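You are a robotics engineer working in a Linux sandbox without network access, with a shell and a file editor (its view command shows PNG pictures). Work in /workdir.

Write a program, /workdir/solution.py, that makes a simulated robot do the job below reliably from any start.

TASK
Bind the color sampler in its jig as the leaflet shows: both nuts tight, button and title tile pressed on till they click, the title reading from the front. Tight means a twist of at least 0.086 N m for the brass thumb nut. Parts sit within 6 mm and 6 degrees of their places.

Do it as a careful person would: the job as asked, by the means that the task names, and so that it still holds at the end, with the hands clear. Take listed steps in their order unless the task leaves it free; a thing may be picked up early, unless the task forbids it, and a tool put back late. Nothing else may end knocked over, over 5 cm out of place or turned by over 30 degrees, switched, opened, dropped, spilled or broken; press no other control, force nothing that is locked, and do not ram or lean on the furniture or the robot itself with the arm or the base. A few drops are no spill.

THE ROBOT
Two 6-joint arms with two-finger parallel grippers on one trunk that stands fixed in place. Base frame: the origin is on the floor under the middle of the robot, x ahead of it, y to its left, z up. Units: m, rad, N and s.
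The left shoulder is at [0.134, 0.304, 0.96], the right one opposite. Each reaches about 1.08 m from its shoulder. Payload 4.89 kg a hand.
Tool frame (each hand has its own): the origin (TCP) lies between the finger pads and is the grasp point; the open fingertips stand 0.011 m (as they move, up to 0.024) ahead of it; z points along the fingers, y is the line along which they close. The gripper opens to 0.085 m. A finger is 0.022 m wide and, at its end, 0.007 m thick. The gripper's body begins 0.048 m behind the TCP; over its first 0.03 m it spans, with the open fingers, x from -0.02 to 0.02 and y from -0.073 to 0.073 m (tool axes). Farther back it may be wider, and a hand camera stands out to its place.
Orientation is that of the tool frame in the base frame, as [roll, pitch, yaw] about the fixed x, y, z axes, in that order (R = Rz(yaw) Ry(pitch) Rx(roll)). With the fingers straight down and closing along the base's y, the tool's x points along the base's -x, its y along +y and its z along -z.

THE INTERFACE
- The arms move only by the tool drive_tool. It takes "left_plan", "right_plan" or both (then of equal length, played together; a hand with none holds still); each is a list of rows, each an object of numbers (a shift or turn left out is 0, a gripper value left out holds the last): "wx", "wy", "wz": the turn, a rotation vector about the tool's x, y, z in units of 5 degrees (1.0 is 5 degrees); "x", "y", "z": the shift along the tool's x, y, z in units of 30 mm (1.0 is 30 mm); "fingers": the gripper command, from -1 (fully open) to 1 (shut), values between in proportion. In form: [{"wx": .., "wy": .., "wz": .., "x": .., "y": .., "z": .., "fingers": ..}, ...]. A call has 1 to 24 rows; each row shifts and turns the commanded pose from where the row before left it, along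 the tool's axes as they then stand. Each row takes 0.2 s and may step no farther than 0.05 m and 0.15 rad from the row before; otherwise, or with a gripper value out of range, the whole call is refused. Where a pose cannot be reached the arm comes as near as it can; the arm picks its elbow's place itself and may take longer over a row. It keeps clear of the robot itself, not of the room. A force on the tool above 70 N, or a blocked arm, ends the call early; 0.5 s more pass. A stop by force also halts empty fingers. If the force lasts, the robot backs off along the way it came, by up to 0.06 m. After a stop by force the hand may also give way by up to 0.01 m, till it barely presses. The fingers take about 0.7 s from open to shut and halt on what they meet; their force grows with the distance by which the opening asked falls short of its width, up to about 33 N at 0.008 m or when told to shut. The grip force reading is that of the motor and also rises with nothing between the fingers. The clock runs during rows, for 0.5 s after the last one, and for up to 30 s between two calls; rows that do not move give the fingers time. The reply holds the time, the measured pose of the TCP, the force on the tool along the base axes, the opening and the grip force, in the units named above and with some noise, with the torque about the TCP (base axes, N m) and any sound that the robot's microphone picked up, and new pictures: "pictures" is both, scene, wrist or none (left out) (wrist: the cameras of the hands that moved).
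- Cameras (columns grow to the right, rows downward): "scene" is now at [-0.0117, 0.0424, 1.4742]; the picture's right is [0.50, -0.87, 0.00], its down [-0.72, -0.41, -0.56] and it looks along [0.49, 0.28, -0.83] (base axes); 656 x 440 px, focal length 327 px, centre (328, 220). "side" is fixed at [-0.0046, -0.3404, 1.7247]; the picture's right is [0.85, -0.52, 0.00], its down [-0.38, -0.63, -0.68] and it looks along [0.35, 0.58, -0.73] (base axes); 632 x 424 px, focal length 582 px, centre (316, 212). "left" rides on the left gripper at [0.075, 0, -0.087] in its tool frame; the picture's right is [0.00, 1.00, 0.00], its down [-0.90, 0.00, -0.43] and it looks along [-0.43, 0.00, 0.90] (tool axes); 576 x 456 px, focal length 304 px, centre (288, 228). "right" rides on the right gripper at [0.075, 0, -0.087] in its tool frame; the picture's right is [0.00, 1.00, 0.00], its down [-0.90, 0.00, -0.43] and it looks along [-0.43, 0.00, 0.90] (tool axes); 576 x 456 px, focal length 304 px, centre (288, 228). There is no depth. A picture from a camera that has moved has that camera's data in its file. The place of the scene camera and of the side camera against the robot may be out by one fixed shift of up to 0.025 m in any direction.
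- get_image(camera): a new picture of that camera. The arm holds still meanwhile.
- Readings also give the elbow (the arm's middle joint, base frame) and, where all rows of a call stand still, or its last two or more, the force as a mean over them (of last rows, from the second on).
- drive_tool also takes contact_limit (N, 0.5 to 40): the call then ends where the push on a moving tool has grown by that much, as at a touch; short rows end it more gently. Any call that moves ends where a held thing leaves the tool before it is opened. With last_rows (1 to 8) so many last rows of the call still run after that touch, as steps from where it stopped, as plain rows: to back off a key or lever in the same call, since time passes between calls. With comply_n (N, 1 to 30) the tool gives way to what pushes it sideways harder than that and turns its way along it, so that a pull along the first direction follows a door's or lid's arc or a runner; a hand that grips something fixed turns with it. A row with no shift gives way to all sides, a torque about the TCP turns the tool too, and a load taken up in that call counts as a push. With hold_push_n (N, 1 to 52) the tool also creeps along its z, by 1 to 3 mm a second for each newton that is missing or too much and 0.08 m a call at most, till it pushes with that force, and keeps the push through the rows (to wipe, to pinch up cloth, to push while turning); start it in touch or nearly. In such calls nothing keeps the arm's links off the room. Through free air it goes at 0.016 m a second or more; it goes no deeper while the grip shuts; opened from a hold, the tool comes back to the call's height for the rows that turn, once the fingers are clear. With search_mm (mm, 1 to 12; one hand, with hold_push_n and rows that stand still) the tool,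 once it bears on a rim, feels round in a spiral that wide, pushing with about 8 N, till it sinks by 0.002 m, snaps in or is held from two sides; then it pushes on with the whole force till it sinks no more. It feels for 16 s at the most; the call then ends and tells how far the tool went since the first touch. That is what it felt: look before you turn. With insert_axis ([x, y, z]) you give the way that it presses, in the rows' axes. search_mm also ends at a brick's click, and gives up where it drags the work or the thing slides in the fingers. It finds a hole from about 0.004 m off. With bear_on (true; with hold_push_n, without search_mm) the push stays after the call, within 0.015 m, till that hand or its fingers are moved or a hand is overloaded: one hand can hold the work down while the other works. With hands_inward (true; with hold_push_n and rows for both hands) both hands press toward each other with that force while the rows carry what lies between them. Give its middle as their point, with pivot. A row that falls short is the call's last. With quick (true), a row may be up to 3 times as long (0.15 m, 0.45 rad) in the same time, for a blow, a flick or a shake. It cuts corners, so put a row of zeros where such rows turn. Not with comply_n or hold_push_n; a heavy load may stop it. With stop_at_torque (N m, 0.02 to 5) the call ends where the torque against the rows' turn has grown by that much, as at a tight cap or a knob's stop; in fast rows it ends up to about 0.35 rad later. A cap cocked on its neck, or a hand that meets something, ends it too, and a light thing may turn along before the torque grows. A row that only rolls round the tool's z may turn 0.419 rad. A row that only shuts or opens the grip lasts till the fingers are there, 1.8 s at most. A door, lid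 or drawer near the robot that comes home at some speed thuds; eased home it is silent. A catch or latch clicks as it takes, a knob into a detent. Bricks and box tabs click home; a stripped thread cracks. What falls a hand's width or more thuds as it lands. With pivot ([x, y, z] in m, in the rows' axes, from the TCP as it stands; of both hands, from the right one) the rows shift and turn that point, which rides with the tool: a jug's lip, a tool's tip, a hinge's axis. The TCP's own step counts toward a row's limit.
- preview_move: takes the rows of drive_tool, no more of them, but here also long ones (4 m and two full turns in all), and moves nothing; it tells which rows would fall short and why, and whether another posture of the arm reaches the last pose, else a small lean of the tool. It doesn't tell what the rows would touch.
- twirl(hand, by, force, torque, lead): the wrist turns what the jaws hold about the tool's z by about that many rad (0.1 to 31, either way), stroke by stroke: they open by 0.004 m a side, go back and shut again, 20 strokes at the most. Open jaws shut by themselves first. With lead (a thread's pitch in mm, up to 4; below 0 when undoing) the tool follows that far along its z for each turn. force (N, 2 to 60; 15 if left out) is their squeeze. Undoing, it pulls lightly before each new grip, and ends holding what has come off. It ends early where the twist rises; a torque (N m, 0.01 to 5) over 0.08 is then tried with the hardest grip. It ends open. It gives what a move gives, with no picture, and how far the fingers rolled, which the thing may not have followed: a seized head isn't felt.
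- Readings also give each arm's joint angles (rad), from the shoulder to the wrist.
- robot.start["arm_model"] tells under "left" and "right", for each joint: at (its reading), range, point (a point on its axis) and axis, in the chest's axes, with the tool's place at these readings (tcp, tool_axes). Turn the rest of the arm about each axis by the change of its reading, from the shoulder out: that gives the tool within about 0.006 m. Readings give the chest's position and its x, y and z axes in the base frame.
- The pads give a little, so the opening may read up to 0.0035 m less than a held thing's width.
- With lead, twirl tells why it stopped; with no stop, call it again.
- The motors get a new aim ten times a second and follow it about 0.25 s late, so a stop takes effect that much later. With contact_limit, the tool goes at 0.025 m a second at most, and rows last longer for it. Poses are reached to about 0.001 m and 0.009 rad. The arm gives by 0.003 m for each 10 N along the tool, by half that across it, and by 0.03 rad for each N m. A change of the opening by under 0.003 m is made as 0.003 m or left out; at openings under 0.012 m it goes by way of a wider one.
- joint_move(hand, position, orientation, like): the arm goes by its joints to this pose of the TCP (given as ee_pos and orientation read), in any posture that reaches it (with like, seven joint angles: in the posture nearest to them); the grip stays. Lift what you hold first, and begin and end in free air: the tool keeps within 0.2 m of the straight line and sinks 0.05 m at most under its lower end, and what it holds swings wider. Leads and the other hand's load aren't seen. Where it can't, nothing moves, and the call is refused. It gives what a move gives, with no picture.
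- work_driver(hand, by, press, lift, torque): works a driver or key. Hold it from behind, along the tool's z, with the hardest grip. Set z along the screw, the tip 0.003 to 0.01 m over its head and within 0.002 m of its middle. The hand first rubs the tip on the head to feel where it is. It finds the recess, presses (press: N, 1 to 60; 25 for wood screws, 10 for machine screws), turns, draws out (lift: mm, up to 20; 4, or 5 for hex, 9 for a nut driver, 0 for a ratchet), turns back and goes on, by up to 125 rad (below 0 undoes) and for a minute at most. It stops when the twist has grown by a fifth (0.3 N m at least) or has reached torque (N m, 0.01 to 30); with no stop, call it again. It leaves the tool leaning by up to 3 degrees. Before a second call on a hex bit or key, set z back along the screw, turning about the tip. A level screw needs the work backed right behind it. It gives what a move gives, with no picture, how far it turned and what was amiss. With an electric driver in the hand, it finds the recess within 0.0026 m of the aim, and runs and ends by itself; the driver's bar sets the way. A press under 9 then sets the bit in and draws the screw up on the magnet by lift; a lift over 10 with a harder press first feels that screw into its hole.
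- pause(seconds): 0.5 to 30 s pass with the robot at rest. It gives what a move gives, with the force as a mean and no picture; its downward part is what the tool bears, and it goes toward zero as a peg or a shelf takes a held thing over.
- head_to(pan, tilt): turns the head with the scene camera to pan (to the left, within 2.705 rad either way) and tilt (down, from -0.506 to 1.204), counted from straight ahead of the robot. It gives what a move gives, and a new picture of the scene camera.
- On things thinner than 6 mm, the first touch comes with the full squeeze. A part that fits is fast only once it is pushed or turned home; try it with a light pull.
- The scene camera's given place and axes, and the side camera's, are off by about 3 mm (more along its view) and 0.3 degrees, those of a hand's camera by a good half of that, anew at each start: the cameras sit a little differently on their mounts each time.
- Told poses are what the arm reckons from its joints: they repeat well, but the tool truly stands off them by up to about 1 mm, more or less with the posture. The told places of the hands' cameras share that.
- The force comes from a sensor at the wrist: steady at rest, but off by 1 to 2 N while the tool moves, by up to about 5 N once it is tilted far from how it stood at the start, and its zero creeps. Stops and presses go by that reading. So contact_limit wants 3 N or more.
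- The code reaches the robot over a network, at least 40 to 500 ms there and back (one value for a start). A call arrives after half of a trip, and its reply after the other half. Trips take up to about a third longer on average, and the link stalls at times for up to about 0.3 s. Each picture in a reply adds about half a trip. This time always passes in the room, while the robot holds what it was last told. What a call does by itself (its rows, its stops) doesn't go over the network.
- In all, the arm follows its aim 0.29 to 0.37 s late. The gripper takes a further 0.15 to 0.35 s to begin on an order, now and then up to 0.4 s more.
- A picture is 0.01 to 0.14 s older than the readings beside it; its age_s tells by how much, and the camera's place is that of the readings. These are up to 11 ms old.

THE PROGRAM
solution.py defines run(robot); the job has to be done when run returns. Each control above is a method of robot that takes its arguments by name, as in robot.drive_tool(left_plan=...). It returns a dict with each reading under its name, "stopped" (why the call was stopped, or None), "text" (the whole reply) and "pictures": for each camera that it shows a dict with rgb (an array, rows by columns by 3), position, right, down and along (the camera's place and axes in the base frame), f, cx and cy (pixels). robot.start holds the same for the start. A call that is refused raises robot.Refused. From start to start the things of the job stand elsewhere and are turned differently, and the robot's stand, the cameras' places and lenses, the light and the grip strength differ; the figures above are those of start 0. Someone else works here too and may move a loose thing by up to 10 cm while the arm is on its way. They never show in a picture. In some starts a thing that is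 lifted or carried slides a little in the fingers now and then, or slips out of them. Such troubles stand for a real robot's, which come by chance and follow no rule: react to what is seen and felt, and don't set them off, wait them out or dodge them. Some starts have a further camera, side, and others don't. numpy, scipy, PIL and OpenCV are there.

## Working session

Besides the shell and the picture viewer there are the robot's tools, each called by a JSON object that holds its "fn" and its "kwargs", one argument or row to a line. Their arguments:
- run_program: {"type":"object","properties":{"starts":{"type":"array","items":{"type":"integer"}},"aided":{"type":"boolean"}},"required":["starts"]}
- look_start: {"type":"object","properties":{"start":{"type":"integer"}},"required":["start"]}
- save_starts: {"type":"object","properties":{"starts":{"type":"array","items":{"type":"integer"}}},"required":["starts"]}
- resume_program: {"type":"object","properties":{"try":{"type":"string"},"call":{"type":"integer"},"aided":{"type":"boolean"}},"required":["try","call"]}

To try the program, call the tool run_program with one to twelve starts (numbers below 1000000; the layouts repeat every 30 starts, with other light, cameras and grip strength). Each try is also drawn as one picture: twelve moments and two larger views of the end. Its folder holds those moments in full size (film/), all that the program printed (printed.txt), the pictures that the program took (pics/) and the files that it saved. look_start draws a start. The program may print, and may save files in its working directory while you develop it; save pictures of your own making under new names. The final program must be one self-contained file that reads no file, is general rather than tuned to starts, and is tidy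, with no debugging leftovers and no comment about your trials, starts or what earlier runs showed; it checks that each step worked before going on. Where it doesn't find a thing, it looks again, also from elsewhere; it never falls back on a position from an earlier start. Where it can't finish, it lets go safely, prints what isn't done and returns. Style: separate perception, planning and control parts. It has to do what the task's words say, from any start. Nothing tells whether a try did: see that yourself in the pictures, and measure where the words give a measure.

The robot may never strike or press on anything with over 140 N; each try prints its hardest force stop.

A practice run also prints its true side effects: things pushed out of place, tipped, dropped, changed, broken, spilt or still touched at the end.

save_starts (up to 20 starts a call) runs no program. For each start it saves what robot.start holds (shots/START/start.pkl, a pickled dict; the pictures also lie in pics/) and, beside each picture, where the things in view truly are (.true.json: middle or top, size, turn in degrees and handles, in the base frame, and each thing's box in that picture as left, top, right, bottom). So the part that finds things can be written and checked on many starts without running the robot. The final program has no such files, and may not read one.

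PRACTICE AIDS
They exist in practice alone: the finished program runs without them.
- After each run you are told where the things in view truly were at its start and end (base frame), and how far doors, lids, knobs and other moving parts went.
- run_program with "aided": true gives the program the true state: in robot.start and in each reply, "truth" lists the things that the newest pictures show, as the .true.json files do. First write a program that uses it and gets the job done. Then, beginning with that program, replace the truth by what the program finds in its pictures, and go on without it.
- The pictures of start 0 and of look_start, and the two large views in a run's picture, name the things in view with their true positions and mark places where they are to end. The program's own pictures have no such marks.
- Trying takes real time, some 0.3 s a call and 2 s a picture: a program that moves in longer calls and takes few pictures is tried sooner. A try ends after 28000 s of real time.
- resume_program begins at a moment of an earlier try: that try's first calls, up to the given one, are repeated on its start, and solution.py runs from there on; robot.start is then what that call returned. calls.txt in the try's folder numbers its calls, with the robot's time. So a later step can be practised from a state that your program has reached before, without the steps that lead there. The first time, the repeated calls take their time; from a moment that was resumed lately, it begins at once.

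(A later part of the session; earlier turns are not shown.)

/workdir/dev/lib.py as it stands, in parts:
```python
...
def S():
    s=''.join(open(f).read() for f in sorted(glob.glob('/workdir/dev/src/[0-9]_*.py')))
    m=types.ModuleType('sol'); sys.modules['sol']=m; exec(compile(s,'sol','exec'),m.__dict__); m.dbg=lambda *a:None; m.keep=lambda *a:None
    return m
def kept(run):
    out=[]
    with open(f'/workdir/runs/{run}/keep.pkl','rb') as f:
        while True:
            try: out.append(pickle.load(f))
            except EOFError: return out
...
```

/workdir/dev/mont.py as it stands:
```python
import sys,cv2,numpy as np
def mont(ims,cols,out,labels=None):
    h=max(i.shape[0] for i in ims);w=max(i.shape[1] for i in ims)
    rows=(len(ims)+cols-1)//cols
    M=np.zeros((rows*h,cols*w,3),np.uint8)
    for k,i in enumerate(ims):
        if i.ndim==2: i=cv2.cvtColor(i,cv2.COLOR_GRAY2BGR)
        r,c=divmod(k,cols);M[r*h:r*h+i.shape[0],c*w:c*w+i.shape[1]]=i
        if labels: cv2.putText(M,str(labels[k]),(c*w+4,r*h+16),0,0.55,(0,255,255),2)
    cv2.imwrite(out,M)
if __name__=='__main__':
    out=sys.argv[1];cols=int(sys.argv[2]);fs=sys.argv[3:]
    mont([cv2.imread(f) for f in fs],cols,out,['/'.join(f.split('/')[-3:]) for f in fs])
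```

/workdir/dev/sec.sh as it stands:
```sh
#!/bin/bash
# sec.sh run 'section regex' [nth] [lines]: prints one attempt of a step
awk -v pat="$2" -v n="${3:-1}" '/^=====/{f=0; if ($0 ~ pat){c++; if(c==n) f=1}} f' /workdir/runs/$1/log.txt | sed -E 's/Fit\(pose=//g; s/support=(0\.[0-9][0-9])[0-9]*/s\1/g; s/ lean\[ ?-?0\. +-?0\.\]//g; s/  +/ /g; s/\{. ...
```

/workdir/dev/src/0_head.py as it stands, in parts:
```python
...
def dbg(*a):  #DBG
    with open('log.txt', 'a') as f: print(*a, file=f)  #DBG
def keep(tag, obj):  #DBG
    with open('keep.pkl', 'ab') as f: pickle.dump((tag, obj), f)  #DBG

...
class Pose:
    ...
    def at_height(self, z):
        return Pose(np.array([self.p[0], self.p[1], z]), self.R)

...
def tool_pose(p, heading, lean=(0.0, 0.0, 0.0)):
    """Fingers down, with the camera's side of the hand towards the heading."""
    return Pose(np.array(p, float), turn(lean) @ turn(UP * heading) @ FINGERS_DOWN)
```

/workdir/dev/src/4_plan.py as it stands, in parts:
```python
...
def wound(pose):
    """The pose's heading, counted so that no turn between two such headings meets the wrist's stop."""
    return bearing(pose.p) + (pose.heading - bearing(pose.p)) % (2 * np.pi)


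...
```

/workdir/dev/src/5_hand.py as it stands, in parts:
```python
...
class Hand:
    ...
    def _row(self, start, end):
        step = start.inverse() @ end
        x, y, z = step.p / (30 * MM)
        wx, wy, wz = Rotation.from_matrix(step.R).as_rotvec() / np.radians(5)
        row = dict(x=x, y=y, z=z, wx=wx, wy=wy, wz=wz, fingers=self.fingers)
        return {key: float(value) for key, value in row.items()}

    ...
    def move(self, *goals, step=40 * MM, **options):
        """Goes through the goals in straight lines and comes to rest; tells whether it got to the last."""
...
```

```bash
cd /workdir && W=500 bash dev/sec.sh 020_start110 'second nut' 1 | head -60
```

```text
===== screw on the second nut 0
sightings nut [(<[476.62 431.63 750.54] h90.00>, 0.25), (<[502.62 608.63 750.54] h90.00>, 0.28)]
 drive n5 <[476.62 371.63 836.54] h90.00> 
 t883.9 <[477.13 371.69 837.02] h90.18 lean[ 0.11 -0.09]> F [-0.3, -0.3, -0.9] [0.02, -0.01, 0.01] w 0.0847 0.0 
 view 100
 drive n5 <[476.62 431.63 836.54] h90.00> 
 t885.8 <[475.63 432.09 835.72] h90.18 lean[ 0.11 -0.09]> F [-1.0, -0.2, -0.9] [0.0, -0.13, 0.01] w 0.0847 0.1 
 view 101
INSPECT nut 0.25 <[482.06 448.71 739.93] h90.00>, s0.42, count=142) False
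 drive n7 <[502.62 548.63 836.54] h90.00> 
 t889.2 <[502.53 548.49 837.02] h90.18 lean[ 0. -0.09]> F [-0.5, 0.2, -1.3] [-0.05, -0.06, 0.03] w 0.0847 0.0 
 view 102
 drive n16 <[ 378.62 683.63 1000. ] h180.00 lean[ 0. -11.46]> 
 t893.3 <[378.53 683.89 999.72] h-179.78 lean[ 0.13 -11.63]> F [0.3, -0.4, -0.7] [0.03, 0.04, 0.01] w 0.0847 0.1 
 view 103
 drive n8 <[ 378.62 493.63 1000. ] h180.00 lean[ 0. -11.46]> 
 t895.8 <[ 378.73 492.89 1000.42] h-179.78 lean[ 0.13 -11.63]> F [-0.3, -0.2, -0.9] [0.01, -0.01, 0.01] w 0.0847 0.2 
 view 104
 drive n10 <[ 378.62 233.63 1000. ] h180.00 lean[ 0. -11.46]> 
 t898.7 <[379.93 233.29 999.62] h-179.89 lean[ 0.23 -11.52]> F [0.3, -0.3, -0.6] [0.03, 0.07, 0.03] w 0.0847 0.1 
 view 105
 drive n8 <[ 378.62 43.63 1000. ] h180.00 lean[ 0. -11.46]> 
 t901.1 <[379.43 44.49 999.82] h-179.75 lean[ -0.04 -11.4 ]> F [-0.5, -0.2, -0.6] [0.01, -0.04, 0.02] w 0.0847 0.0 
 view 106
sightings nut [(<[305.62 448.63 750.54] h90.00>, 0.87)]
 drive n16 <[305.62 388.63 836.54] h90.00> 
 t906.0 <[304.83 388.19 836.72] h90.30 lean[-0.17 -0.09]> F [-0.1, -0.1, -0.2] [0.0, 0.01, 0.03] w 0.0847 0.1 
 view 107
 drive n5 <[305.62 448.63 836.54] h90.00> 
 t908.0 <[304.63 448.69 835.82] h90.30 lean[-0. 0.09]> F [0.2, -1.1, -0.5] [0.15, 0.06, 0.03] w 0.0847 0.1 
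 view 108
INSPECT nut 0.93 <[306.19 450.92 750.54] h90.00>, s0.91, count=143) True
grips [(np.float64(0.0), <[306.19 450.92 767.74] h89.98>, 0.026000000000000002), (np.float64(0.05), <[306.19 450.92 767.74] h104.98>, 0.026000000000000002), (np.float64(0.05), <[306.19 450.92 767.74] h74.98>, 0.026000000000000002)]
 drive n5 <[304.63 448.69 835.82] h90.00> 
 t911.8 <[304.63 448.69 835.92] h90.30 lean[-0. 0.09]> F [0.0, -1.2, -0.5] [0.16, 0.02, 0.02] w 0.0258 0.1 
 drive n5 <[306.19 450.92 836.54] h89.98> 
 t913.6 <[306.73 451.39 836.42] h90.30 lean[-0. 0.09]> F [-0.4, -0.6, -0.6] [0.07, -0.03, 0.03] w 0.0258 0.1 
 drive n17 <[306.19 450.92 783.43] h89.98> {c8}
 t915.4 <[306.83 451.59 823.62] h90.30 lean[-0. 0.09]> F [0.1, -0.4, -0.2] [0.05, 0.02, 0.04] w 0.0258 0.1 left hand out of reach, approached as far as the arm can: row 5 (row 5: the arm would meet the robot's body; short by 0.004 m and 0.0 rad)
 drive n14 <[306.19 450.92 783.43] h89.98> {c8}
 t916.3 <[306.83 451.59 823.62] h90.30 lean[-0. 0.09]> F [-0.2, -0.6, -0.4] [0.08, -0.02, 0.05] w 0.0258 0.1 left hand out of reach, approached as far as the arm can: row 1 (row 1: the arm would meet the robot's body; short by 0.004 m and 0.0 rad)
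 drive n14 <[306.19 450.92 783.43] h89.98> {c8}
 t917.3 <[306.83 451.59 823.62] h90.30 lean[-0. 0.09]> F [0.0, -0.5, -0.2] [0.07, 0.02, 0.04] w 0.0258 0.0 left hand out of reach, approached as far as the arm can: row 1 (row 1: the arm would meet the robot's body; short by 0.004 m and 0.0 rad)
SETBACK screw on the second nut the arm fell short () t 917.3
 drive n5 <[306.83 451.59 840. ] h89.98> 
 t919.1 <[306.63 451.09 840.62] h90.30 lean[-0. 0.09]> F [-0.2, 0.3, -0.5] [-0.06, -0.02, 0.0] w 0.0258 0.1 
```

```bash
cd /workdir && cat dev/build.py dev/src/only1.py && cat > dev/src/probe.py <<'EOF'


def ONLY(binder, steps):
    def probe(tries):
        hand = binder.hand
        binder.move(tool_pose([0.42, 0.33, 0.9], np.pi / 2))
        first = True
        out = {}
        for x in (0.27, 0.285, 0.30, 0.32, 0.35):
            for y in (0.0, 0.1, 0.2, 0.28, 0.34, 0.4, 0.45, 0.52, 0.6, 0.7):
                line = ''
                for h in (0, 45, 90, 135, 180, 225, 270, 315):
                    goal = tool_pose([x, y, 0.765], np.radians(h))
                    above = goal.at_height(0.837)
                    poses = [tool_pose((hand.aim.p + above.p) / 2, (wound(hand.aim) + wound(above)) / 2), above, goal]
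                    rows = [hand._row(a, b) for a, b in zip([hand.aim] + poses, poses)]
                    try:
                        r = hand.robot.preview_move(left_plan=rows)
                    except hand.robot.Refused as e:
                        dbg('refused', e); continue
                    if first:
                        dbg({k: v for k, v in r.items()}); first = False
                    out[(x, y, h)] = r['text']
                    dbg(x, y, h, r['text'].replace('\n', ' | ')[:600])
        keep('probe', out)
    return [('probe', probe)]
EOF
python3 dev/build.py probe.py
```

```text
import sys,glob,os
os.chdir('/workdir/dev/src')
args=sys.argv[1:]; final='final' in args; args=[a for a in args if a!='final']
parts=sorted(glob.glob('[0-9]_*.py'))
s=''.join(open(f).read() for f in parts+args)
if final: s=''.join(l for l in s.splitlines(True) if '#DBG' not in l)
open('/workdir/solution.py','w').write(s); compile(s,'solution.py','exec'); print(len(s.splitlines()),'lines')
def ONLY(b, steps):  #DBG
    def special(tries):  #DBG
        y = b.bench.jig.p[1]; b.survey()  #DBG
        cand = [(max(abs(s.pose.p[0] - 0.45) - (0.0 if k.colour == 'red' else -0.01), 0), k) for k in (STACK[2], STACK[4], STACK[8]) for s in b.sightings(k)[:1]]  #DBG
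        b.stack(max(cand, key=lambda c: c[0])[1], 0, 0)  #DBG
    def small(k):  #DBG
        def f(tries):  #DBG
            b.pick(k); b.watch_load(); b.put_back(); b.rise()  #DBG
        return f  #DBG
    return [steps[0], ('special', special), steps[2]]  #DBG
1453 lines
```

{"fn": "run_program", "kwargs": {
  "starts": [110],
  "aided": true
}}

```text
start 110: the program ran to its end; ended at 29 s after 401 calls; force stops 0; side effects: none; picture: runs/021_start110/film.png
truly, at the start (base frame, m): blue painted leaf middle [0.451, 0.627, 0.757], turned -88.0 degrees; cream spacer strip middle [0.36, 0.475, 0.755], turned -90.0 degrees; green painted leaf middle [0.354, 0.086, 0.757], turned -84.0 degrees; cream spacer strip middle [0.36, 0.42, 0.755], turned -90.0 degrees; yellow painted leaf middle [0.355, 0.633, 0.757], turned -83.0 degrees; cream spacer strip middle [0.366, 0.371, 0.755], turned -94.0 degrees; orange painted leaf middle [0.45, 0.08, 0.757], turned -92.0 degrees; cream spacer strip middle [0.355, 0.317, 0.755], turned -91.0 degrees; red painted leaf middle [0.545, 0.65, 0.757], turned -90.0 degrees; cream spacer strip middle [0.364, 0.244, 0.755], turned -81.0 degrees; black front cover middle [0.545, 0.08, 0.758], turned -90.0 degrees; brass thumb nut middle [0.307, 0.452, 0.745], turned -91.0 degrees; brass thumb nut middle [0.464, 0.499, 0.745], turned -106.0 degrees; title tile middle [0.447, 0.208, 0.744], turned -103.0 degrees; teal button middle [0.536, 0.217, 0.745], turned -57.0 degrees; green sample album middle [0.539, -0.279, 1.122], turned -90.0 degrees
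truly, at the end (base frame, m): blue painted leaf middle [0.451, 0.627, 0.757], turned -88.0 degrees; cream spacer strip middle [0.36, 0.475, 0.755], turned -90.0 degrees; green painted leaf middle [0.354, 0.086, 0.757], turned -84.0 degrees; cream spacer strip middle [0.36, 0.42, 0.755], turned -90.0 degrees; yellow painted leaf middle [0.355, 0.633, 0.757], turned -83.0 degrees; cream spacer strip middle [0.366, 0.371, 0.755], turned -94.0 degrees; orange painted leaf middle [0.45, 0.08, 0.757], turned -92.0 degrees; cream spacer strip middle [0.355, 0.317, 0.755], turned -91.0 degrees; red painted leaf middle [0.545, 0.65, 0.757], turned -90.0 degrees; cream spacer strip middle [0.364, 0.244, 0.755], turned -81.0 degrees; black front cover middle [0.545, 0.08, 0.758], turned -90.0 degrees; brass thumb nut middle [0.307, 0.452, 0.745], turned -91.0 degrees; brass thumb nut middle [0.464, 0.499, 0.745], turned -106.0 degrees; title tile middle [0.447, 0.208, 0.744], turned -103.0 degrees; teal button middle [0.536, 0.217, 0.745], turned -57.0 degrees; black back cover middle [0.49, 0.365, 0.772], turned -90.0 degrees
The sampler is bound.
```

```bash
cd /workdir && grep -v drive runs/021_start110/log.txt | head -30 | cut -c1-900; cat dev/lib.py
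```

```text
    t0.0 <[162.43 674.39 989.82] h-179.98 lean[-0.09 -0.  ]> F [0.0, 0.0, 0.0] [0.0, 0.0, 0.0] w 0.0853 0.1 
===== probe 0
    t3.8 <[419.53 329.29 900.22] h90.07 lean[-0.    0.03]> F [-0.3, 0.1, 0.2] [-0.02, -0.02, -0.02] w 0.0853 0.1 
{'stopped': None, 'text': 'every row is in reach', 'every row is in reach': '', 'truth': [{'name': 'blue painted leaf', 'centre': [0.451, 0.627, 0.757], 'size': [0.16, 0.058, 0.006], 'yaw': -88.0, 'tilt': 0, 'foot_top_z': [0.754, 0.76]}, {'name': 'cream spacer strip', 'centre': [0.36, 0.475, 0.755], 'size': [0.024, 0.058, 0.003], 'yaw': -90.0, 'tilt': 0, 'foot_top_z': [0.754, 0.757]}, {'name': 'green painted leaf', 'centre': [0.354, 0.086, 0.757], 'size': [0.16, 0.058, 0.006], 'yaw': -84.0, 'tilt': 0, 'foot_top_z': [0.754, 0.76]}, {'name': 'cream spacer strip', 'centre': [0.36, 0.42, 0.755], 'size': [0.024, 0.058, 0.003], 'yaw': -90.0, 'tilt': 0, 'foot_top_z': [0.754, 0.757]}, {'name': 'yellow painted leaf', 'centre': [0.355, 0.633, 0.757], 'size': [0.16, 0.058, 0.006], 'yaw': -83.0, 'tilt': 0, 'foot_top_z': [0.754, 0.76]}, {'name': 'cream spacer strip', 'centre': [0.366, 0.371, 0.755], 
0.27 0.0 0 every row is in reach
0.27 0.0 45 every row is in reach
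0.27 0.0 90 every row is in reach
0.27 0.0 135 every row is in reach
0.27 0.0 180 every row is in reach
0.27 0.0 225 every row is in reach
0.27 0.0 270 every row is in reach
0.27 0.0 315 left hand would fall short: row 2, 3 (row 2: joint 6 at its end (1 is at the shoulder); short by 0.006 m and 0.052 rad; another posture of the arm reaches the last pose)
0.27 0.1 0 every row is in reach
0.27 0.1 45 every row is in reach
0.27 0.1 90 every row is in reach
0.27 0.1 135 every row is in reach
0.27 0.1 180 every row is in reach
0.27 0.1 225 every row is in reach
0.27 0.1 270 every row is in reach
0.27 0.1 315 left hand would fall short: row 2, 3 (row 2: joint 6 at its end (1 is at the shoulder); short by 0.04 m and 0.349 rad; another posture of the arm reaches the last pose)
0.27 0.2 0 every row is in reach
0.27 0.2 45 every row is in reach
0.27 0.2 90 every row is in reach
0.27 0.2 135 every row is in reach
0.27 0.2 180 every row is in reach
0.27 0.2 225 every row is in reach
0.27 0.2 270 every row is in reach
0.27 0.2 315 every row is in reach
0.27 0.28 0 left hand would fall short: row 2, 3 (row 2: joint 6 at its end (1 is at the shoulder); short by 0.006 m and 0.052 rad; another posture of the arm reaches the last pose)
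0.27 0.28 45 left hand would fall short: row 3 (row 3: the arm would meet the robot's body; short by 0.056 m and 0.0 rad; no clear posture reaches the last pose from here; it does with the tool turned by [0.192, 0.192, 0.0] rad about the base axes)
import sys,glob,pickle,types,numpy as np,cv2
sys.path.insert(0,'/workdir/dev')
from mont import mont
def S():
    s=''.join(open(f).read() for f in sorted(glob.glob('/workdir/dev/src/[0-9]_*.py')))
    m=types.ModuleType('sol'); sys.modules['sol']=m; exec(compile(s,'sol','exec'),m.__dict__); m.dbg=lambda *a:None; m.keep=lambda *a:None
    return m
def kept(run):
    out=[]
    with open(f'/workdir/runs/{run}/keep.pkl','rb') as f:
        while True:
            try: out.append(pickle.load(f))
            except EOFError: return out
def bgr(v): return np.clip(v.rgb if hasattr(v,'rgb') else v,0,255).astype(np.uint8)[...,::-1].copy()
```

```bash
cd /workdir && python3 - <<'EOF'
import sys; sys.path.insert(0,'dev')
from lib import *
import re
S()
out=[o for t,o in kept('021_start110') if t=='probe'][0]
xs=sorted({k[0] for k in out}); ys=sorted({k[1] for k in out})
for y in ys:
    s=f'y={y:4.2f} '
    for x in xs:
        s+=f' x{x:5.3f}:'
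        for h in range(0,360,45):
            t=out.get((x,y,h),'?')
            c='.' if 'every row' in t else ('B' if 'body' in t else 'w' if 'joint 6' in t else 'j' if 'joint' in t else '?')
            s+=c
    print(s)
for k,t in out.items():
    if 'every' not in t and 'joint 6' not in t: print(k,t[27:230])
EOF
```

```text
y=0.00  x0.270:.......w x0.285:.......w x0.300:.......w x0.320:.......w x0.350:.......w
y=0.10  x0.270:.......w x0.285:.......w x0.300:.......w x0.320:.......w x0.350:........
y=0.20  x0.270:........ x0.285:........ x0.300:........ x0.320:........ x0.350:........
y=0.28  x0.270:wBBBBBBB x0.285:wBBBBBBB x0.300:w....... x0.320:w....... x0.350:w.......
y=0.34  x0.270:BBBBBBBB x0.285:BBBBBBBB x0.300:BBBBBBBB x0.320:BBBBBBBB x0.350:........
y=0.40  x0.270:BBBBBBBB x0.285:BBBBBBBB x0.300:BBBBBBBB x0.320:BBBBBBBB x0.350:........
y=0.45  x0.270:BBBBBBBB x0.285:BwBBBBBB x0.300:BBBBBBBB x0.320:BBBBBBBB x0.350:........
y=0.52  x0.270:BBBBBBBB x0.285:BBBBBBBB x0.300:BBBBBBBB x0.320:........ x0.350:.w......
y=0.60  x0.270:........ x0.285:........ x0.300:........ x0.320:........ x0.350:........
y=0.70  x0.270:........ x0.285:........ x0.300:........ x0.320:........ x0.350:........
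(0.27, 0.28, 45)  row 3 (row 3: the arm would meet the robot's body; short by 0.056 m and 0.0 rad; no clear posture reaches the last pose from here; it does with the tool turned by [0.192, 0.192, 0.0] rad about the base 
(0.27, 0.28, 90)  row 3 (row 3: the arm would meet the robot's body; short by 0.056 m and 0.0 rad; no clear posture reaches the last pose from here; it does with the tool turned by [0.0, 0.262, 0.0] rad about the base ax
(0.27, 0.28, 135)  row 3 (row 3: the arm would meet the robot's body; short by 0.056 m and 0.0 rad; no clear posture reaches the last pose from here; it does with the tool turned by [0.0, 0.262, 0.0] rad about the base ax
(0.27, 0.28, 180)  row 3 (row 3: the arm would meet the robot's body; short by 0.056 m and 0.0 rad; no clear posture reaches the last pose from here; it does with the tool turned by [-0.262, 0.0, 0.0] rad about the base a
(0.27, 0.28, 225)  row 3 (row 3: the arm would meet the robot's body; short by 0.056 m and 0.0 rad; no clear posture reaches the last pose from here; it does with the tool turned by [-0.192, -0.192, 0.0] rad about the bas
(0.27, 0.28, 270)  row 3 (row 3: the arm would meet the robot's body; short by 0.056 m and 0.0 rad; no clear posture reaches the last pose from here; it does with the tool turned by [0.0, -0.262, 0.0] rad about the base a
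(0.27, 0.28, 315)  row 3 (row 3: the arm would meet the robot's body; short by 0.056 m and 0.0 rad; no clear posture reaches the last pose from here; it does with the tool turned by [0.192, -0.192, 0.0] rad about the base
(0.27, 0.34, 0)  row 2, 3 (row 2: the arm would meet the robot's body; short by 0.01 m and 0.279 rad; another posture of the arm reaches the last pose)
(0.27, 0.34, 45)  row 2, 3 (row 2: the arm would meet the robot's body; short by 0.01 m and 0.052 rad; another posture of the arm reaches the last pose)
(0.27, 0.34, 90)  row 2, 3 (row 2: the arm would meet the robot's body; short by 0.01 m and 0.0 rad; another posture of the arm reaches the last pose)
(0.27, 0.34, 135)  row 2, 3 (row 2: the arm would meet the robot's body; short by 0.01 m and 0.052 rad; another posture of the arm reaches the last pose)
(0.27, 0.34, 180)  row 2, 3 (row 2: the arm would meet the robot's body; short by 0.01 m and 0.105 rad; another posture of the arm reaches the last pose)
(0.27, 0.34, 225)  row 2, 3 (row 2: the arm would meet the robot's body; short by 0.01 m and 0.14 rad; another posture of the arm reaches the last pose)
(0.27, 0.34, 270)  row 2, 3 (row 2: the arm would meet the robot's body; short by 0.01 m and 0.192 rad; another posture of the arm reaches the last pose)
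(0.27, 0.34, 315)  row 2, 3 (row 2: the arm would meet the robot's body; short by 0.01 m and 0.244 rad; another posture of the arm reaches the last pose)
(0.27, 0.4, 0)  row 2, 3 (row 2: the arm would meet the robot's body; short by 0.021 m and 0.559 rad; another posture of the arm reaches the last pose)
(0.27, 0.4, 45)  row 2, 3 (row 2: the arm would meet the robot's body; short by 0.022 m and 0.105 rad; another posture of the arm reaches the last pose)
(0.27, 0.4, 90)  row 2, 3 (row 2: the arm would meet the robot's body; short by 0.022 m and 0.0 rad; another posture of the arm reaches the last pose)
(0.27, 0.4, 135)  row 2, 3 (row 2: the arm would meet the robot's body; short by 0.022 m and 0.105 rad; another posture of the arm reaches the last pose)
(0.27, 0.4, 180)  row 2, 3 (row 2: the arm would meet the robot's body; short by 0.021 m and 0.192 rad; another posture of the arm reaches the last pose)
(0.27, 0.4, 225)  row 2, 3 (row 2: the arm would meet the robot's body; short by 0.021 m and 0.279 rad; another posture of the arm reaches the last pose)
(0.27, 0.4, 270)  row 2, 3 (row 2: the arm would meet the robot's body; short by 0.021 m and 0.367 rad; another posture of the arm reaches the last pose)
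(0.27, 0.4, 315)  row 2, 3 (row 2: the arm would meet the robot's body; short by 0.021 m and 0.471 rad; another posture of the arm reaches the last pose)
(0.27, 0.45, 0)  row 2, 3 (row 2: the arm would meet the robot's body; short by 0.025 m and 0.576 rad; another posture of the arm reaches the last pose)
(0.27, 0.45, 45)  row 2, 3 (row 2: the arm would meet the robot's body; short by 0.025 m and 0.681 rad; another posture of the arm reaches the last pose)
(0.27, 0.45, 90)  row 2, 3 (row 2: the arm would meet the robot's body; short by 0.025 m and 0.0 rad; another posture of the arm reaches the last pose)
(0.27, 0.45, 135)  row 2, 3 (row 2: the arm would meet the robot's body; short by 0.025 m and 0.105 rad; another posture of the arm reaches the last pose)
(0.27, 0.45, 180)  row 2, 3 (row 2: the arm would meet the robot's body; short by 0.025 m and 0.209 rad; another posture of the arm reaches the last pose)
(0.27, 0.45, 225)  row 2, 3 (row 2: the arm would meet the robot's body; short by 0.025 m and 0.279 rad; no clear posture reaches the last pose from here; it does with the tool turned by [-0.262, 0.0, 0.0] rad about the b
(0.27, 0.45, 270)  row 2, 3 (row 2: the arm would meet the robot's body; short by 0.025 m and 0.384 rad; another posture of the arm reaches the last pose)
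(0.27, 0.45, 315)  row 2, 3 (row 2: the arm would meet the robot's body; short by 0.025 m and 0.489 rad; another posture of the arm reaches the last pose)
(0.27, 0.52, 0)  row 2, 3 (row 2: the arm would meet the robot's body; short by 0.008 m and 0.14 rad; another posture of the arm reaches the last pose)
(0.27, 0.52, 45)  row 2, 3 (row 2: the arm would meet the robot's body; short by 0.008 m and 0.175 rad; another posture of the arm reaches the last pose)
(0.27, 0.52, 90)  row 2, 3 (row 2: the arm would meet the robot's body; short by 0.008 m and 0.0 rad; another posture of the arm reaches the last pose)
(0.27, 0.52, 135)  row 2, 3 (row 2: the arm would meet the robot's body; short by 0.008 m and 0.017 rad; another posture of the arm reaches the last pose)
(0.27, 0.52, 180)  row 2, 3 (row 2: the arm would meet the robot's body; short by 0.008 m and 0.052 rad; another posture of the arm reaches the last pose)
(0.27, 0.52, 225)  row 2, 3 (row 2: the arm would meet the robot's body; short by 0.008 m and 0.07 rad; another posture of the arm reaches the last pose)
(0.27, 0.52, 270)  row 2, 3 (row 2: the arm would meet the robot's body; short by 0.008 m and 0.087 rad; another posture of the arm reaches the last pose)
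(0.27, 0.52, 315)  row 2, 3 (row 2: the arm would meet the robot's body; short by 0.008 m and 0.122 rad; another posture of the arm reaches the last pose)
(0.285, 0.28, 45)  row 3 (row 3: the arm would meet the robot's body; short by 0.033 m and 0.0 rad; no clear posture reaches the last pose from here; it does with the tool turned by [0.192, 0.192, 0.0] rad about the base 
(0.285, 0.28, 90)  row 3 (row 3: the arm would meet the robot's body; short by 0.033 m and 0.0 rad; no clear posture reaches the last pose from here; it does with the tool turned by [0.0, 0.262, 0.0] rad about the base ax
(0.285, 0.28, 135)  row 3 (row 3: the arm would meet the robot's body; short by 0.033 m and 0.0 rad; no clear posture reaches the last pose from here; it does with the tool turned by [-0.192, 0.192, 0.0] rad about the base
(0.285, 0.28, 180)  row 3 (row 3: the arm would meet the robot's body; short by 0.033 m and 0.0 rad; no clear posture reaches the last pose from here; it does with the tool turned by [-0.262, 0.0, 0.0] rad about the base a
(0.285, 0.28, 225)  row 3 (row 3: the arm would meet the robot's body; short by 0.033 m and 0.0 rad; no clear posture reaches the last pose from here; it does with the tool turned by [-0.192, -0.192, 0.0] rad about the bas
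(0.285, 0.28, 270)  row 3 (row 3: the arm would meet the robot's body; short by 0.033 m and 0.0 rad; no clear posture reaches the last pose from here; it does with the tool turned by [0.0, -0.262, 0.0] rad about the base a
(0.285, 0.28, 315)  row 3 (row 3: the arm would meet the robot's body; short by 0.033 m and 0.0 rad; no clear posture reaches the last pose from here; it does with the tool turned by [0.0, -0.262, 0.0] rad about the base a
(0.285, 0.34, 0)  row 3 (row 3: the arm would meet the robot's body; short by 0.071 m and 0.0 rad; another posture of the arm reaches the last pose)
(0.285, 0.34, 45)  row 3 (row 3: the arm would meet the robot's body; short by 0.071 m and 0.0 rad; another posture of the arm reaches the last pose)
(0.285, 0.34, 90)  row 3 (row 3: the arm would meet the robot's body; short by 0.071 m and 0.0 rad; another posture of the arm reaches the last pose)
(0.285, 0.34, 135)  row 3 (row 3: the arm would meet the robot's body; short by 0.071 m and 0.0 rad; another posture of the arm reaches the last pose)
(0.285, 0.34, 180)  row 3 (row 3: the arm would meet the robot's body; short by 0.071 m and 0.0 rad; another posture of the arm reaches the last pose)
(0.285, 0.34, 225)  row 3 (row 3: the arm would meet the robot's body; short by 0.071 m and 0.0 rad; another posture of the arm reaches the last pose)
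(0.285, 0.34, 270)  row 3 (row 3: the arm would meet the robot's body; short by 0.071 m and 0.0 rad; another posture of the arm reaches the last pose)
(0.285, 0.34, 315)  row 3 (row 3: the arm would meet the robot's body; short by 0.071 m and 0.0 rad; another posture of the arm reaches the last pose)
(0.285, 0.4, 0)  row 2, 3 (row 2: the arm would meet the robot's body; short by 0.009 m and 0.244 rad; another posture of the arm reaches the last pose)
(0.285, 0.4, 45)  row 2, 3 (row 2: the arm would meet the robot's body; short by 0.009 m and 0.052 rad; another posture of the arm reaches the last pose)
(0.285, 0.4, 90)  row 2, 3 (row 2: the arm would meet the robot's body; short by 0.009 m and 0.0 rad; another posture of the arm reaches the last pose)
(0.285, 0.4, 135)  row 2, 3 (row 2: the arm would meet the robot's body; short by 0.009 m and 0.052 rad; another posture of the arm reaches the last pose)
(0.285, 0.4, 180)  row 2, 3 (row 2: the arm would meet the robot's body; short by 0.009 m and 0.087 rad; another posture of the arm reaches the last pose)
(0.285, 0.4, 225)  row 2, 3 (row 2: the arm would meet the robot's body; short by 0.009 m and 0.122 rad; another posture of the arm reaches the last pose)
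(0.285, 0.4, 270)  row 2, 3 (row 2: the arm would meet the robot's body; short by 0.009 m and 0.175 rad; another posture of the arm reaches the last pose)
(0.285, 0.4, 315)  row 2, 3 (row 2: the arm would meet the robot's body; short by 0.009 m and 0.209 rad; another posture of the arm reaches the last pose)
(0.285, 0.45, 0)  row 2, 3 (row 2: the arm would meet the robot's body; short by 0.01 m and 0.244 rad; another posture of the arm reaches the last pose)
(0.285, 0.45, 90)  row 2, 3 (row 2: the arm would meet the robot's body; short by 0.01 m and 0.0 rad; another posture of the arm reaches the last pose)
(0.285, 0.45, 135)  row 2, 3 (row 2: the arm would meet the robot's body; short by 0.011 m and 0.035 rad; another posture of the arm reaches the last pose)
(0.285, 0.45, 180)  row 2, 3 (row 2: the arm would meet the robot's body; short by 0.011 m and 0.087 rad; another posture of the arm reaches the last pose)
(0.285, 0.45, 225)  row 2, 3 (row 2: the arm would meet the robot's body; short by 0.01 m and 0.122 rad; no clear posture reaches the last pose from here; it does with the tool turned by [-0.192, -0.192, 0.0] rad about the
(0.285, 0.45, 270)  row 2, 3 (row 2: the arm would meet the robot's body; short by 0.01 m and 0.175 rad; another posture of the arm reaches the last pose)
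(0.285, 0.45, 315)  row 2, 3 (row 2: the arm would meet the robot's body; short by 0.01 m and 0.209 rad; another posture of the arm reaches the last pose)
(0.285, 0.52, 0)  row 3 (row 3: the arm would meet the robot's body; short by 0.061 m and 0.0 rad; no clear posture reaches the last pose from here; it does with the tool turned by [0.262, 0.0, 0.0] rad about the base ax
(0.285, 0.52, 45)  row 3 (row 3: the arm would meet the robot's body; short by 0.061 m and 0.0 rad; another posture of the arm reaches the last pose)
(0.285, 0.52, 90)  row 3 (row 3: the arm would meet the robot's body; short by 0.061 m and 0.0 rad; no clear posture reaches the last pose from here; it does with the tool turned by [0.0, 0.262, 0.0] rad about the base ax
(0.285, 0.52, 135)  row 3 (row 3: the arm would meet the robot's body; short by 0.061 m and 0.0 rad; no clear posture reaches the last pose from here; it does with the tool turned by [-0.192, 0.192, 0.0] rad about the base
(0.285, 0.52, 180)  row 3 (row 3: the arm would meet the robot's body; short by 0.061 m and 0.0 rad; no clear posture reaches the last pose from here; it does with the tool turned by [-0.262, 0.0, 0.0] rad about the base a
(0.285, 0.52, 225)  row 3 (row 3: the arm would meet the robot's body; short by 0.061 m and 0.0 rad; no clear posture reaches the last pose from here; it does with the tool turned by [-0.192, -0.192, 0.0] rad about the bas
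(0.285, 0.52, 270)  row 3 (row 3: the arm would meet the robot's body; short by 0.061 m and 0.0 rad; no clear posture reaches the last pose from here; it does with the tool turned by [-0.262, 0.0, 0.0] rad about the base a
(0.285, 0.52, 315)  row 3 (row 3: the arm would meet the robot's body; short by 0.061 m and 0.0 rad; no clear posture reaches the last pose from here; it does with the tool turned by [-0.262, 0.0, 0.0] rad about the base a
(0.3, 0.34, 0)  row 3 (row 3: the arm would meet the robot's body; short by 0.054 m and 0.0 rad; no clear posture reaches the last pose from here; it does with the tool turned by [0.262, 0.0, 0.0] rad about the base ax
(0.3, 0.34, 45)  row 3 (row 3: the arm would meet the robot's body; short by 0.054 m and 0.0 rad; no clear posture reaches the last pose from here; it does with the tool turned by [0.192, 0.192, 0.0] rad about the base 
(0.3, 0.34, 90)  row 3 (row 3: the arm would meet the robot's body; short by 0.054 m and 0.0 rad; no clear posture reaches the last pose from here; it does with the tool turned by [0.0, 0.262, 0.0] rad about the base ax
(0.3, 0.34, 135)  row 3 (row 3: the arm would meet the robot's body; short by 0.054 m and 0.0 rad; no clear posture reaches the last pose from here; it does with the tool turned by [-0.192, 0.192, 0.0] rad about the base
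(0.3, 0.34, 180)  row 3 (row 3: the arm would meet the robot's body; short by 0.054 m and 0.0 rad; no clear posture reaches the last pose from here; it does with the tool turned by [-0.262, 0.0, 0.0] rad about the base a
(0.3, 0.34, 225)  row 3 (row 3: the arm would meet the robot's body; short by 0.054 m and 0.0 rad; no clear posture reaches the last pose from here; it does with the tool turned by [-0.192, -0.192, 0.0] rad about the bas
(0.3, 0.34, 270)  row 3 (row 3: the arm would meet the robot's body; short by 0.054 m and 0.0 rad; no clear posture reaches the last pose from here; it does with the tool turned by [0.0, -0.262, 0.0] rad about the base a
(0.3, 0.34, 315)  row 3 (row 3: the arm would meet the robot's body; short by 0.054 m and 0.0 rad; no clear posture reaches the last pose from here; it does with the tool turned by [0.192, -0.192, 0.0] rad about the base
(0.3, 0.4, 0)  row 3 (row 3: the arm would meet the robot's body; short by 0.069 m and 0.0 rad; another posture of the arm reaches the last pose)
(0.3, 0.4, 45)  row 3 (row 3: the arm would meet the robot's body; short by 0.069 m and 0.0 rad; another posture of the arm reaches the last pose)
(0.3, 0.4, 90)  row 3 (row 3: the arm would meet the robot's body; short by 0.069 m and 0.0 rad; another posture of the arm reaches the last pose)
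(0.3, 0.4, 135)  row 3 (row 3: the arm would meet the robot's body; short by 0.069 m and 0.0 rad; another posture of the arm reaches the last pose)
(0.3, 0.4, 180)  row 3 (row 3: the arm would meet the robot's body; short by 0.069 m and 0.0 rad; another posture of the arm reaches the last pose)
(0.3, 0.4, 225)  row 3 (row 3: the arm would meet the robot's body; short by 0.069 m and 0.0 rad; another posture of the arm reaches the last pose)
(0.3, 0.4, 270)  row 3 (row 3: the arm would meet the robot's body; short by 0.069 m and 0.0 rad; another posture of the arm reaches the last pose)
(0.3, 0.4, 315)  row 3 (row 3: the arm would meet the robot's body; short by 0.069 m and 0.0 rad; another posture of the arm reaches the last pose)
(0.3, 0.45, 0)  row 3 (row 3: the arm would meet the robot's body; short by 0.068 m and 0.0 rad; another posture of the arm reaches the last pose)
(0.3, 0.45, 45)  row 3 (row 3: the arm would meet the robot's body; short by 0.066 m and 0.0 rad; another posture of the arm reaches the last pose)
(0.3, 0.45, 90)  row 3 (row 3: the arm would meet the robot's body; short by 0.068 m and 0.0 rad; another posture of the arm reaches the last pose)
(0.3, 0.45, 135)  row 3 (row 3: the arm would meet the robot's body; short by 0.068 m and 0.0 rad; another posture of the arm reaches the last pose)
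(0.3, 0.45, 180)  row 3 (row 3: the arm would meet the robot's body; short by 0.068 m and 0.0 rad; another posture of the arm reaches the last pose)
(0.3, 0.45, 225)  row 3 (row 3: the arm would meet the robot's body; short by 0.068 m and 0.0 rad; another posture of the arm reaches the last pose)
(0.3, 0.45, 270)  row 3 (row 3: the arm would meet the robot's body; short by 0.068 m and 0.0 rad; another posture of the arm reaches the last pose)
(0.3, 0.45, 315)  row 3 (row 3: the arm would meet the robot's body; short by 0.068 m and 0.0 rad; another posture of the arm reaches the last pose)
(0.3, 0.52, 0)  row 3 (row 3: the arm would meet the robot's body; short by 0.041 m and 0.0 rad; no clear posture reaches the last pose from here; it does with the tool turned by [0.262, 0.0, 0.0] rad about the base ax
(0.3, 0.52, 45)  row 3 (row 3: the arm would meet the robot's body; short by 0.041 m and 0.0 rad; no clear posture reaches the last pose from here; it does with the tool turned by [0.192, 0.192, 0.0] rad about the base 
(0.3, 0.52, 90)  row 3 (row 3: the arm would meet the robot's body; short by 0.041 m and 0.0 rad; no clear posture reaches the last pose from here; it does with the tool turned by [0.0, 0.262, 0.0] rad about the base ax
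(0.3, 0.52, 135)  row 3 (row 3: the arm would meet the robot's body; short by 0.041 m and 0.0 rad; no clear posture reaches the last pose from here; it does with the tool turned by [-0.192, 0.192, 0.0] rad about the base
(0.3, 0.52, 180)  row 3 (row 3: the arm would meet the robot's body; short by 0.041 m and 0.0 rad; no clear posture reaches the last pose from here; it does with the tool turned by [-0.262, 0.0, 0.0] rad about the base a
(0.3, 0.52, 225)  row 3 (row 3: the arm would meet the robot's body; short by 0.041 m and 0.0 rad; no clear posture reaches the last pose from here; it does with the tool turned by [-0.262, 0.0, 0.0] rad about the base a
(0.3, 0.52, 270)  row 3 (row 3: the arm would meet the robot's body; short by 0.041 m and 0.0 rad; no clear posture reaches the last pose from here; it does with the tool turned by [-0.262, 0.0, 0.0] rad about the base a
(0.3, 0.52, 315)  row 3 (row 3: the arm would meet the robot's body; short by 0.041 m and 0.0 rad; no clear posture reaches the last pose from here; it does with the tool turned by [-0.262, 0.0, 0.0] rad about the base a
(0.32, 0.34, 0)  row 3 (row 3: the arm would meet the robot's body; short by 0.008 m and 0.0 rad; no clear posture reaches the last pose from here; it does with the tool turned by [0.262, 0.0, 0.0] rad about the base ax
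(0.32, 0.34, 45)  row 3 (row 3: the arm would meet the robot's body; short by 0.008 m and 0.0 rad; no clear posture reaches the last pose from here; it does with the tool turned by [0.192, 0.192, 0.0] rad about the base 
(0.32, 0.34, 90)  row 3 (row 3: the arm would meet the robot's body; short by 0.008 m and 0.0 rad; no clear posture reaches the last pose from here; it does with the tool turned by [0.0, 0.262, 0.0] rad about the base ax
(0.32, 0.34, 135)  row 3 (row 3: the arm would meet the robot's body; short by 0.008 m and 0.0 rad; no clear posture reaches the last pose from here; it does with the tool turned by [-0.192, 0.192, 0.0] rad about the base
(0.32, 0.34, 180)  row 3 (row 3: the arm would meet the robot's body; short by 0.008 m and 0.0 rad; no clear posture reaches the last pose from here; it does with the tool turned by [-0.192, 0.192, 0.0] rad about the base
(0.32, 0.34, 225)  row 3 (row 3: the arm would meet the robot's body; short by 0.008 m and 0.0 rad; no clear posture reaches the last pose from here; it does with the tool turned by [-0.192, -0.192, 0.0] rad about the bas
(0.32, 0.34, 270)  row 3 (row 3: the arm would meet the robot's body; short by 0.008 m and 0.0 rad; no clear posture reaches the last pose from here; it does with the tool turned by [0.0, -0.262, 0.0] rad about the base a
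(0.32, 0.34, 315)  row 3 (row 3: the arm would meet the robot's body; short by 0.008 m and 0.0 rad; no clear posture reaches the last pose from here; it does with the tool turned by [0.192, -0.192, 0.0] rad about the base
(0.32, 0.4, 0)  row 3 (row 3: the arm would meet the robot's body; short by 0.041 m and 0.0 rad; no clear posture reaches the last pose from here; it does with the tool turned by [0.192, -0.192, 0.0] rad about the base
(0.32, 0.4, 45)  row 3 (row 3: the arm would meet the robot's body; short by 0.041 m and 0.0 rad; no clear posture reaches the last pose from here; it does with the tool turned by [0.192, 0.192, 0.0] rad about the base 
(0.32, 0.4, 90)  row 3 (row 3: the arm would meet the robot's body; short by 0.041 m and 0.0 rad; no clear posture reaches the last pose from here; it does with the tool turned by [0.0, 0.262, 0.0] rad about the base ax
(0.32, 0.4, 135)  row 3 (row 3: the arm would meet the robot's body; short by 0.041 m and 0.0 rad; no clear posture reaches the last pose from here; it does with the tool turned by [-0.192, 0.192, 0.0] rad about the base
(0.32, 0.4, 180)  row 3 (row 3: the arm would meet the robot's body; short by 0.041 m and 0.0 rad; no clear posture reaches the last pose from here; it does with the tool turned by [-0.192, 0.192, 0.0] rad about the base
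(0.32, 0.4, 225)  row 3 (row 3: the arm would meet the robot's body; short by 0.041 m and 0.0 rad; no clear posture reaches the last pose from here; it does with the tool turned by [-0.192, 0.192, 0.0] rad about the base
(0.32, 0.4, 270)  row 3 (row 3: the arm would meet the robot's body; short by 0.041 m and 0.0 rad; no clear posture reaches the last pose from here; it does with the tool turned by [0.0, -0.262, 0.0] rad about the base a
(0.32, 0.4, 315)  row 3 (row 3: the arm would meet the robot's body; short by 0.041 m and 0.0 rad; no clear posture reaches the last pose from here; it does with the tool turned by [0.192, -0.192, 0.0] rad about the base
(0.32, 0.45, 0)  row 3 (row 3: the arm would meet the robot's body; short by 0.037 m and 0.0 rad; no clear posture reaches the last pose from here; it does with the tool turned by [0.192, -0.192, 0.0] rad about the base
(0.32, 0.45, 45)  row 3 (row 3: the arm would meet the robot's body; short by 0.037 m and 0.0 rad; no clear posture reaches the last pose from here; it does with the tool turned by [0.192, 0.192, 0.0] rad about the base 
(0.32, 0.45, 90)  row 3 (row 3: the arm would meet the robot's body; short by 0.037 m and 0.0 rad; no clear posture reaches the last pose from here; it does with the tool turned by [0.0, 0.262, 0.0] rad about the base ax
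(0.32, 0.45, 135)  row 3 (row 3: the arm would meet the robot's body; short by 0.037 m and 0.0 rad; no clear posture reaches the last pose from here; it does with the tool turned by [-0.192, 0.192, 0.0] rad about the base
(0.32, 0.45, 180)  row 3 (row 3: the arm would meet the robot's body; short by 0.037 m and 0.0 rad; no clear posture reaches the last pose from here; it does with the tool turned by [-0.262, 0.0, 0.0] rad about the base a
(0.32, 0.45, 225)  row 3 (row 3: the arm would meet the robot's body; short by 0.037 m and 0.0 rad; no clear posture reaches the last pose from here; it does with the tool turned by [-0.192, -0.192, 0.0] rad about the bas
(0.32, 0.45, 270)  row 3 (row 3: the arm would meet the robot's body; short by 0.037 m and 0.0 rad; no clear posture reaches the last pose from here; it does with the tool turned by [0.0, -0.262, 0.0] rad about the base a
(0.32, 0.45, 315)  row 3 (row 3: the arm would meet the robot's body; short by 0.037 m and 0.0 rad; no clear posture reaches the last pose from here; it does with the tool turned by [0.192, -0.192, 0.0] rad about the base
```

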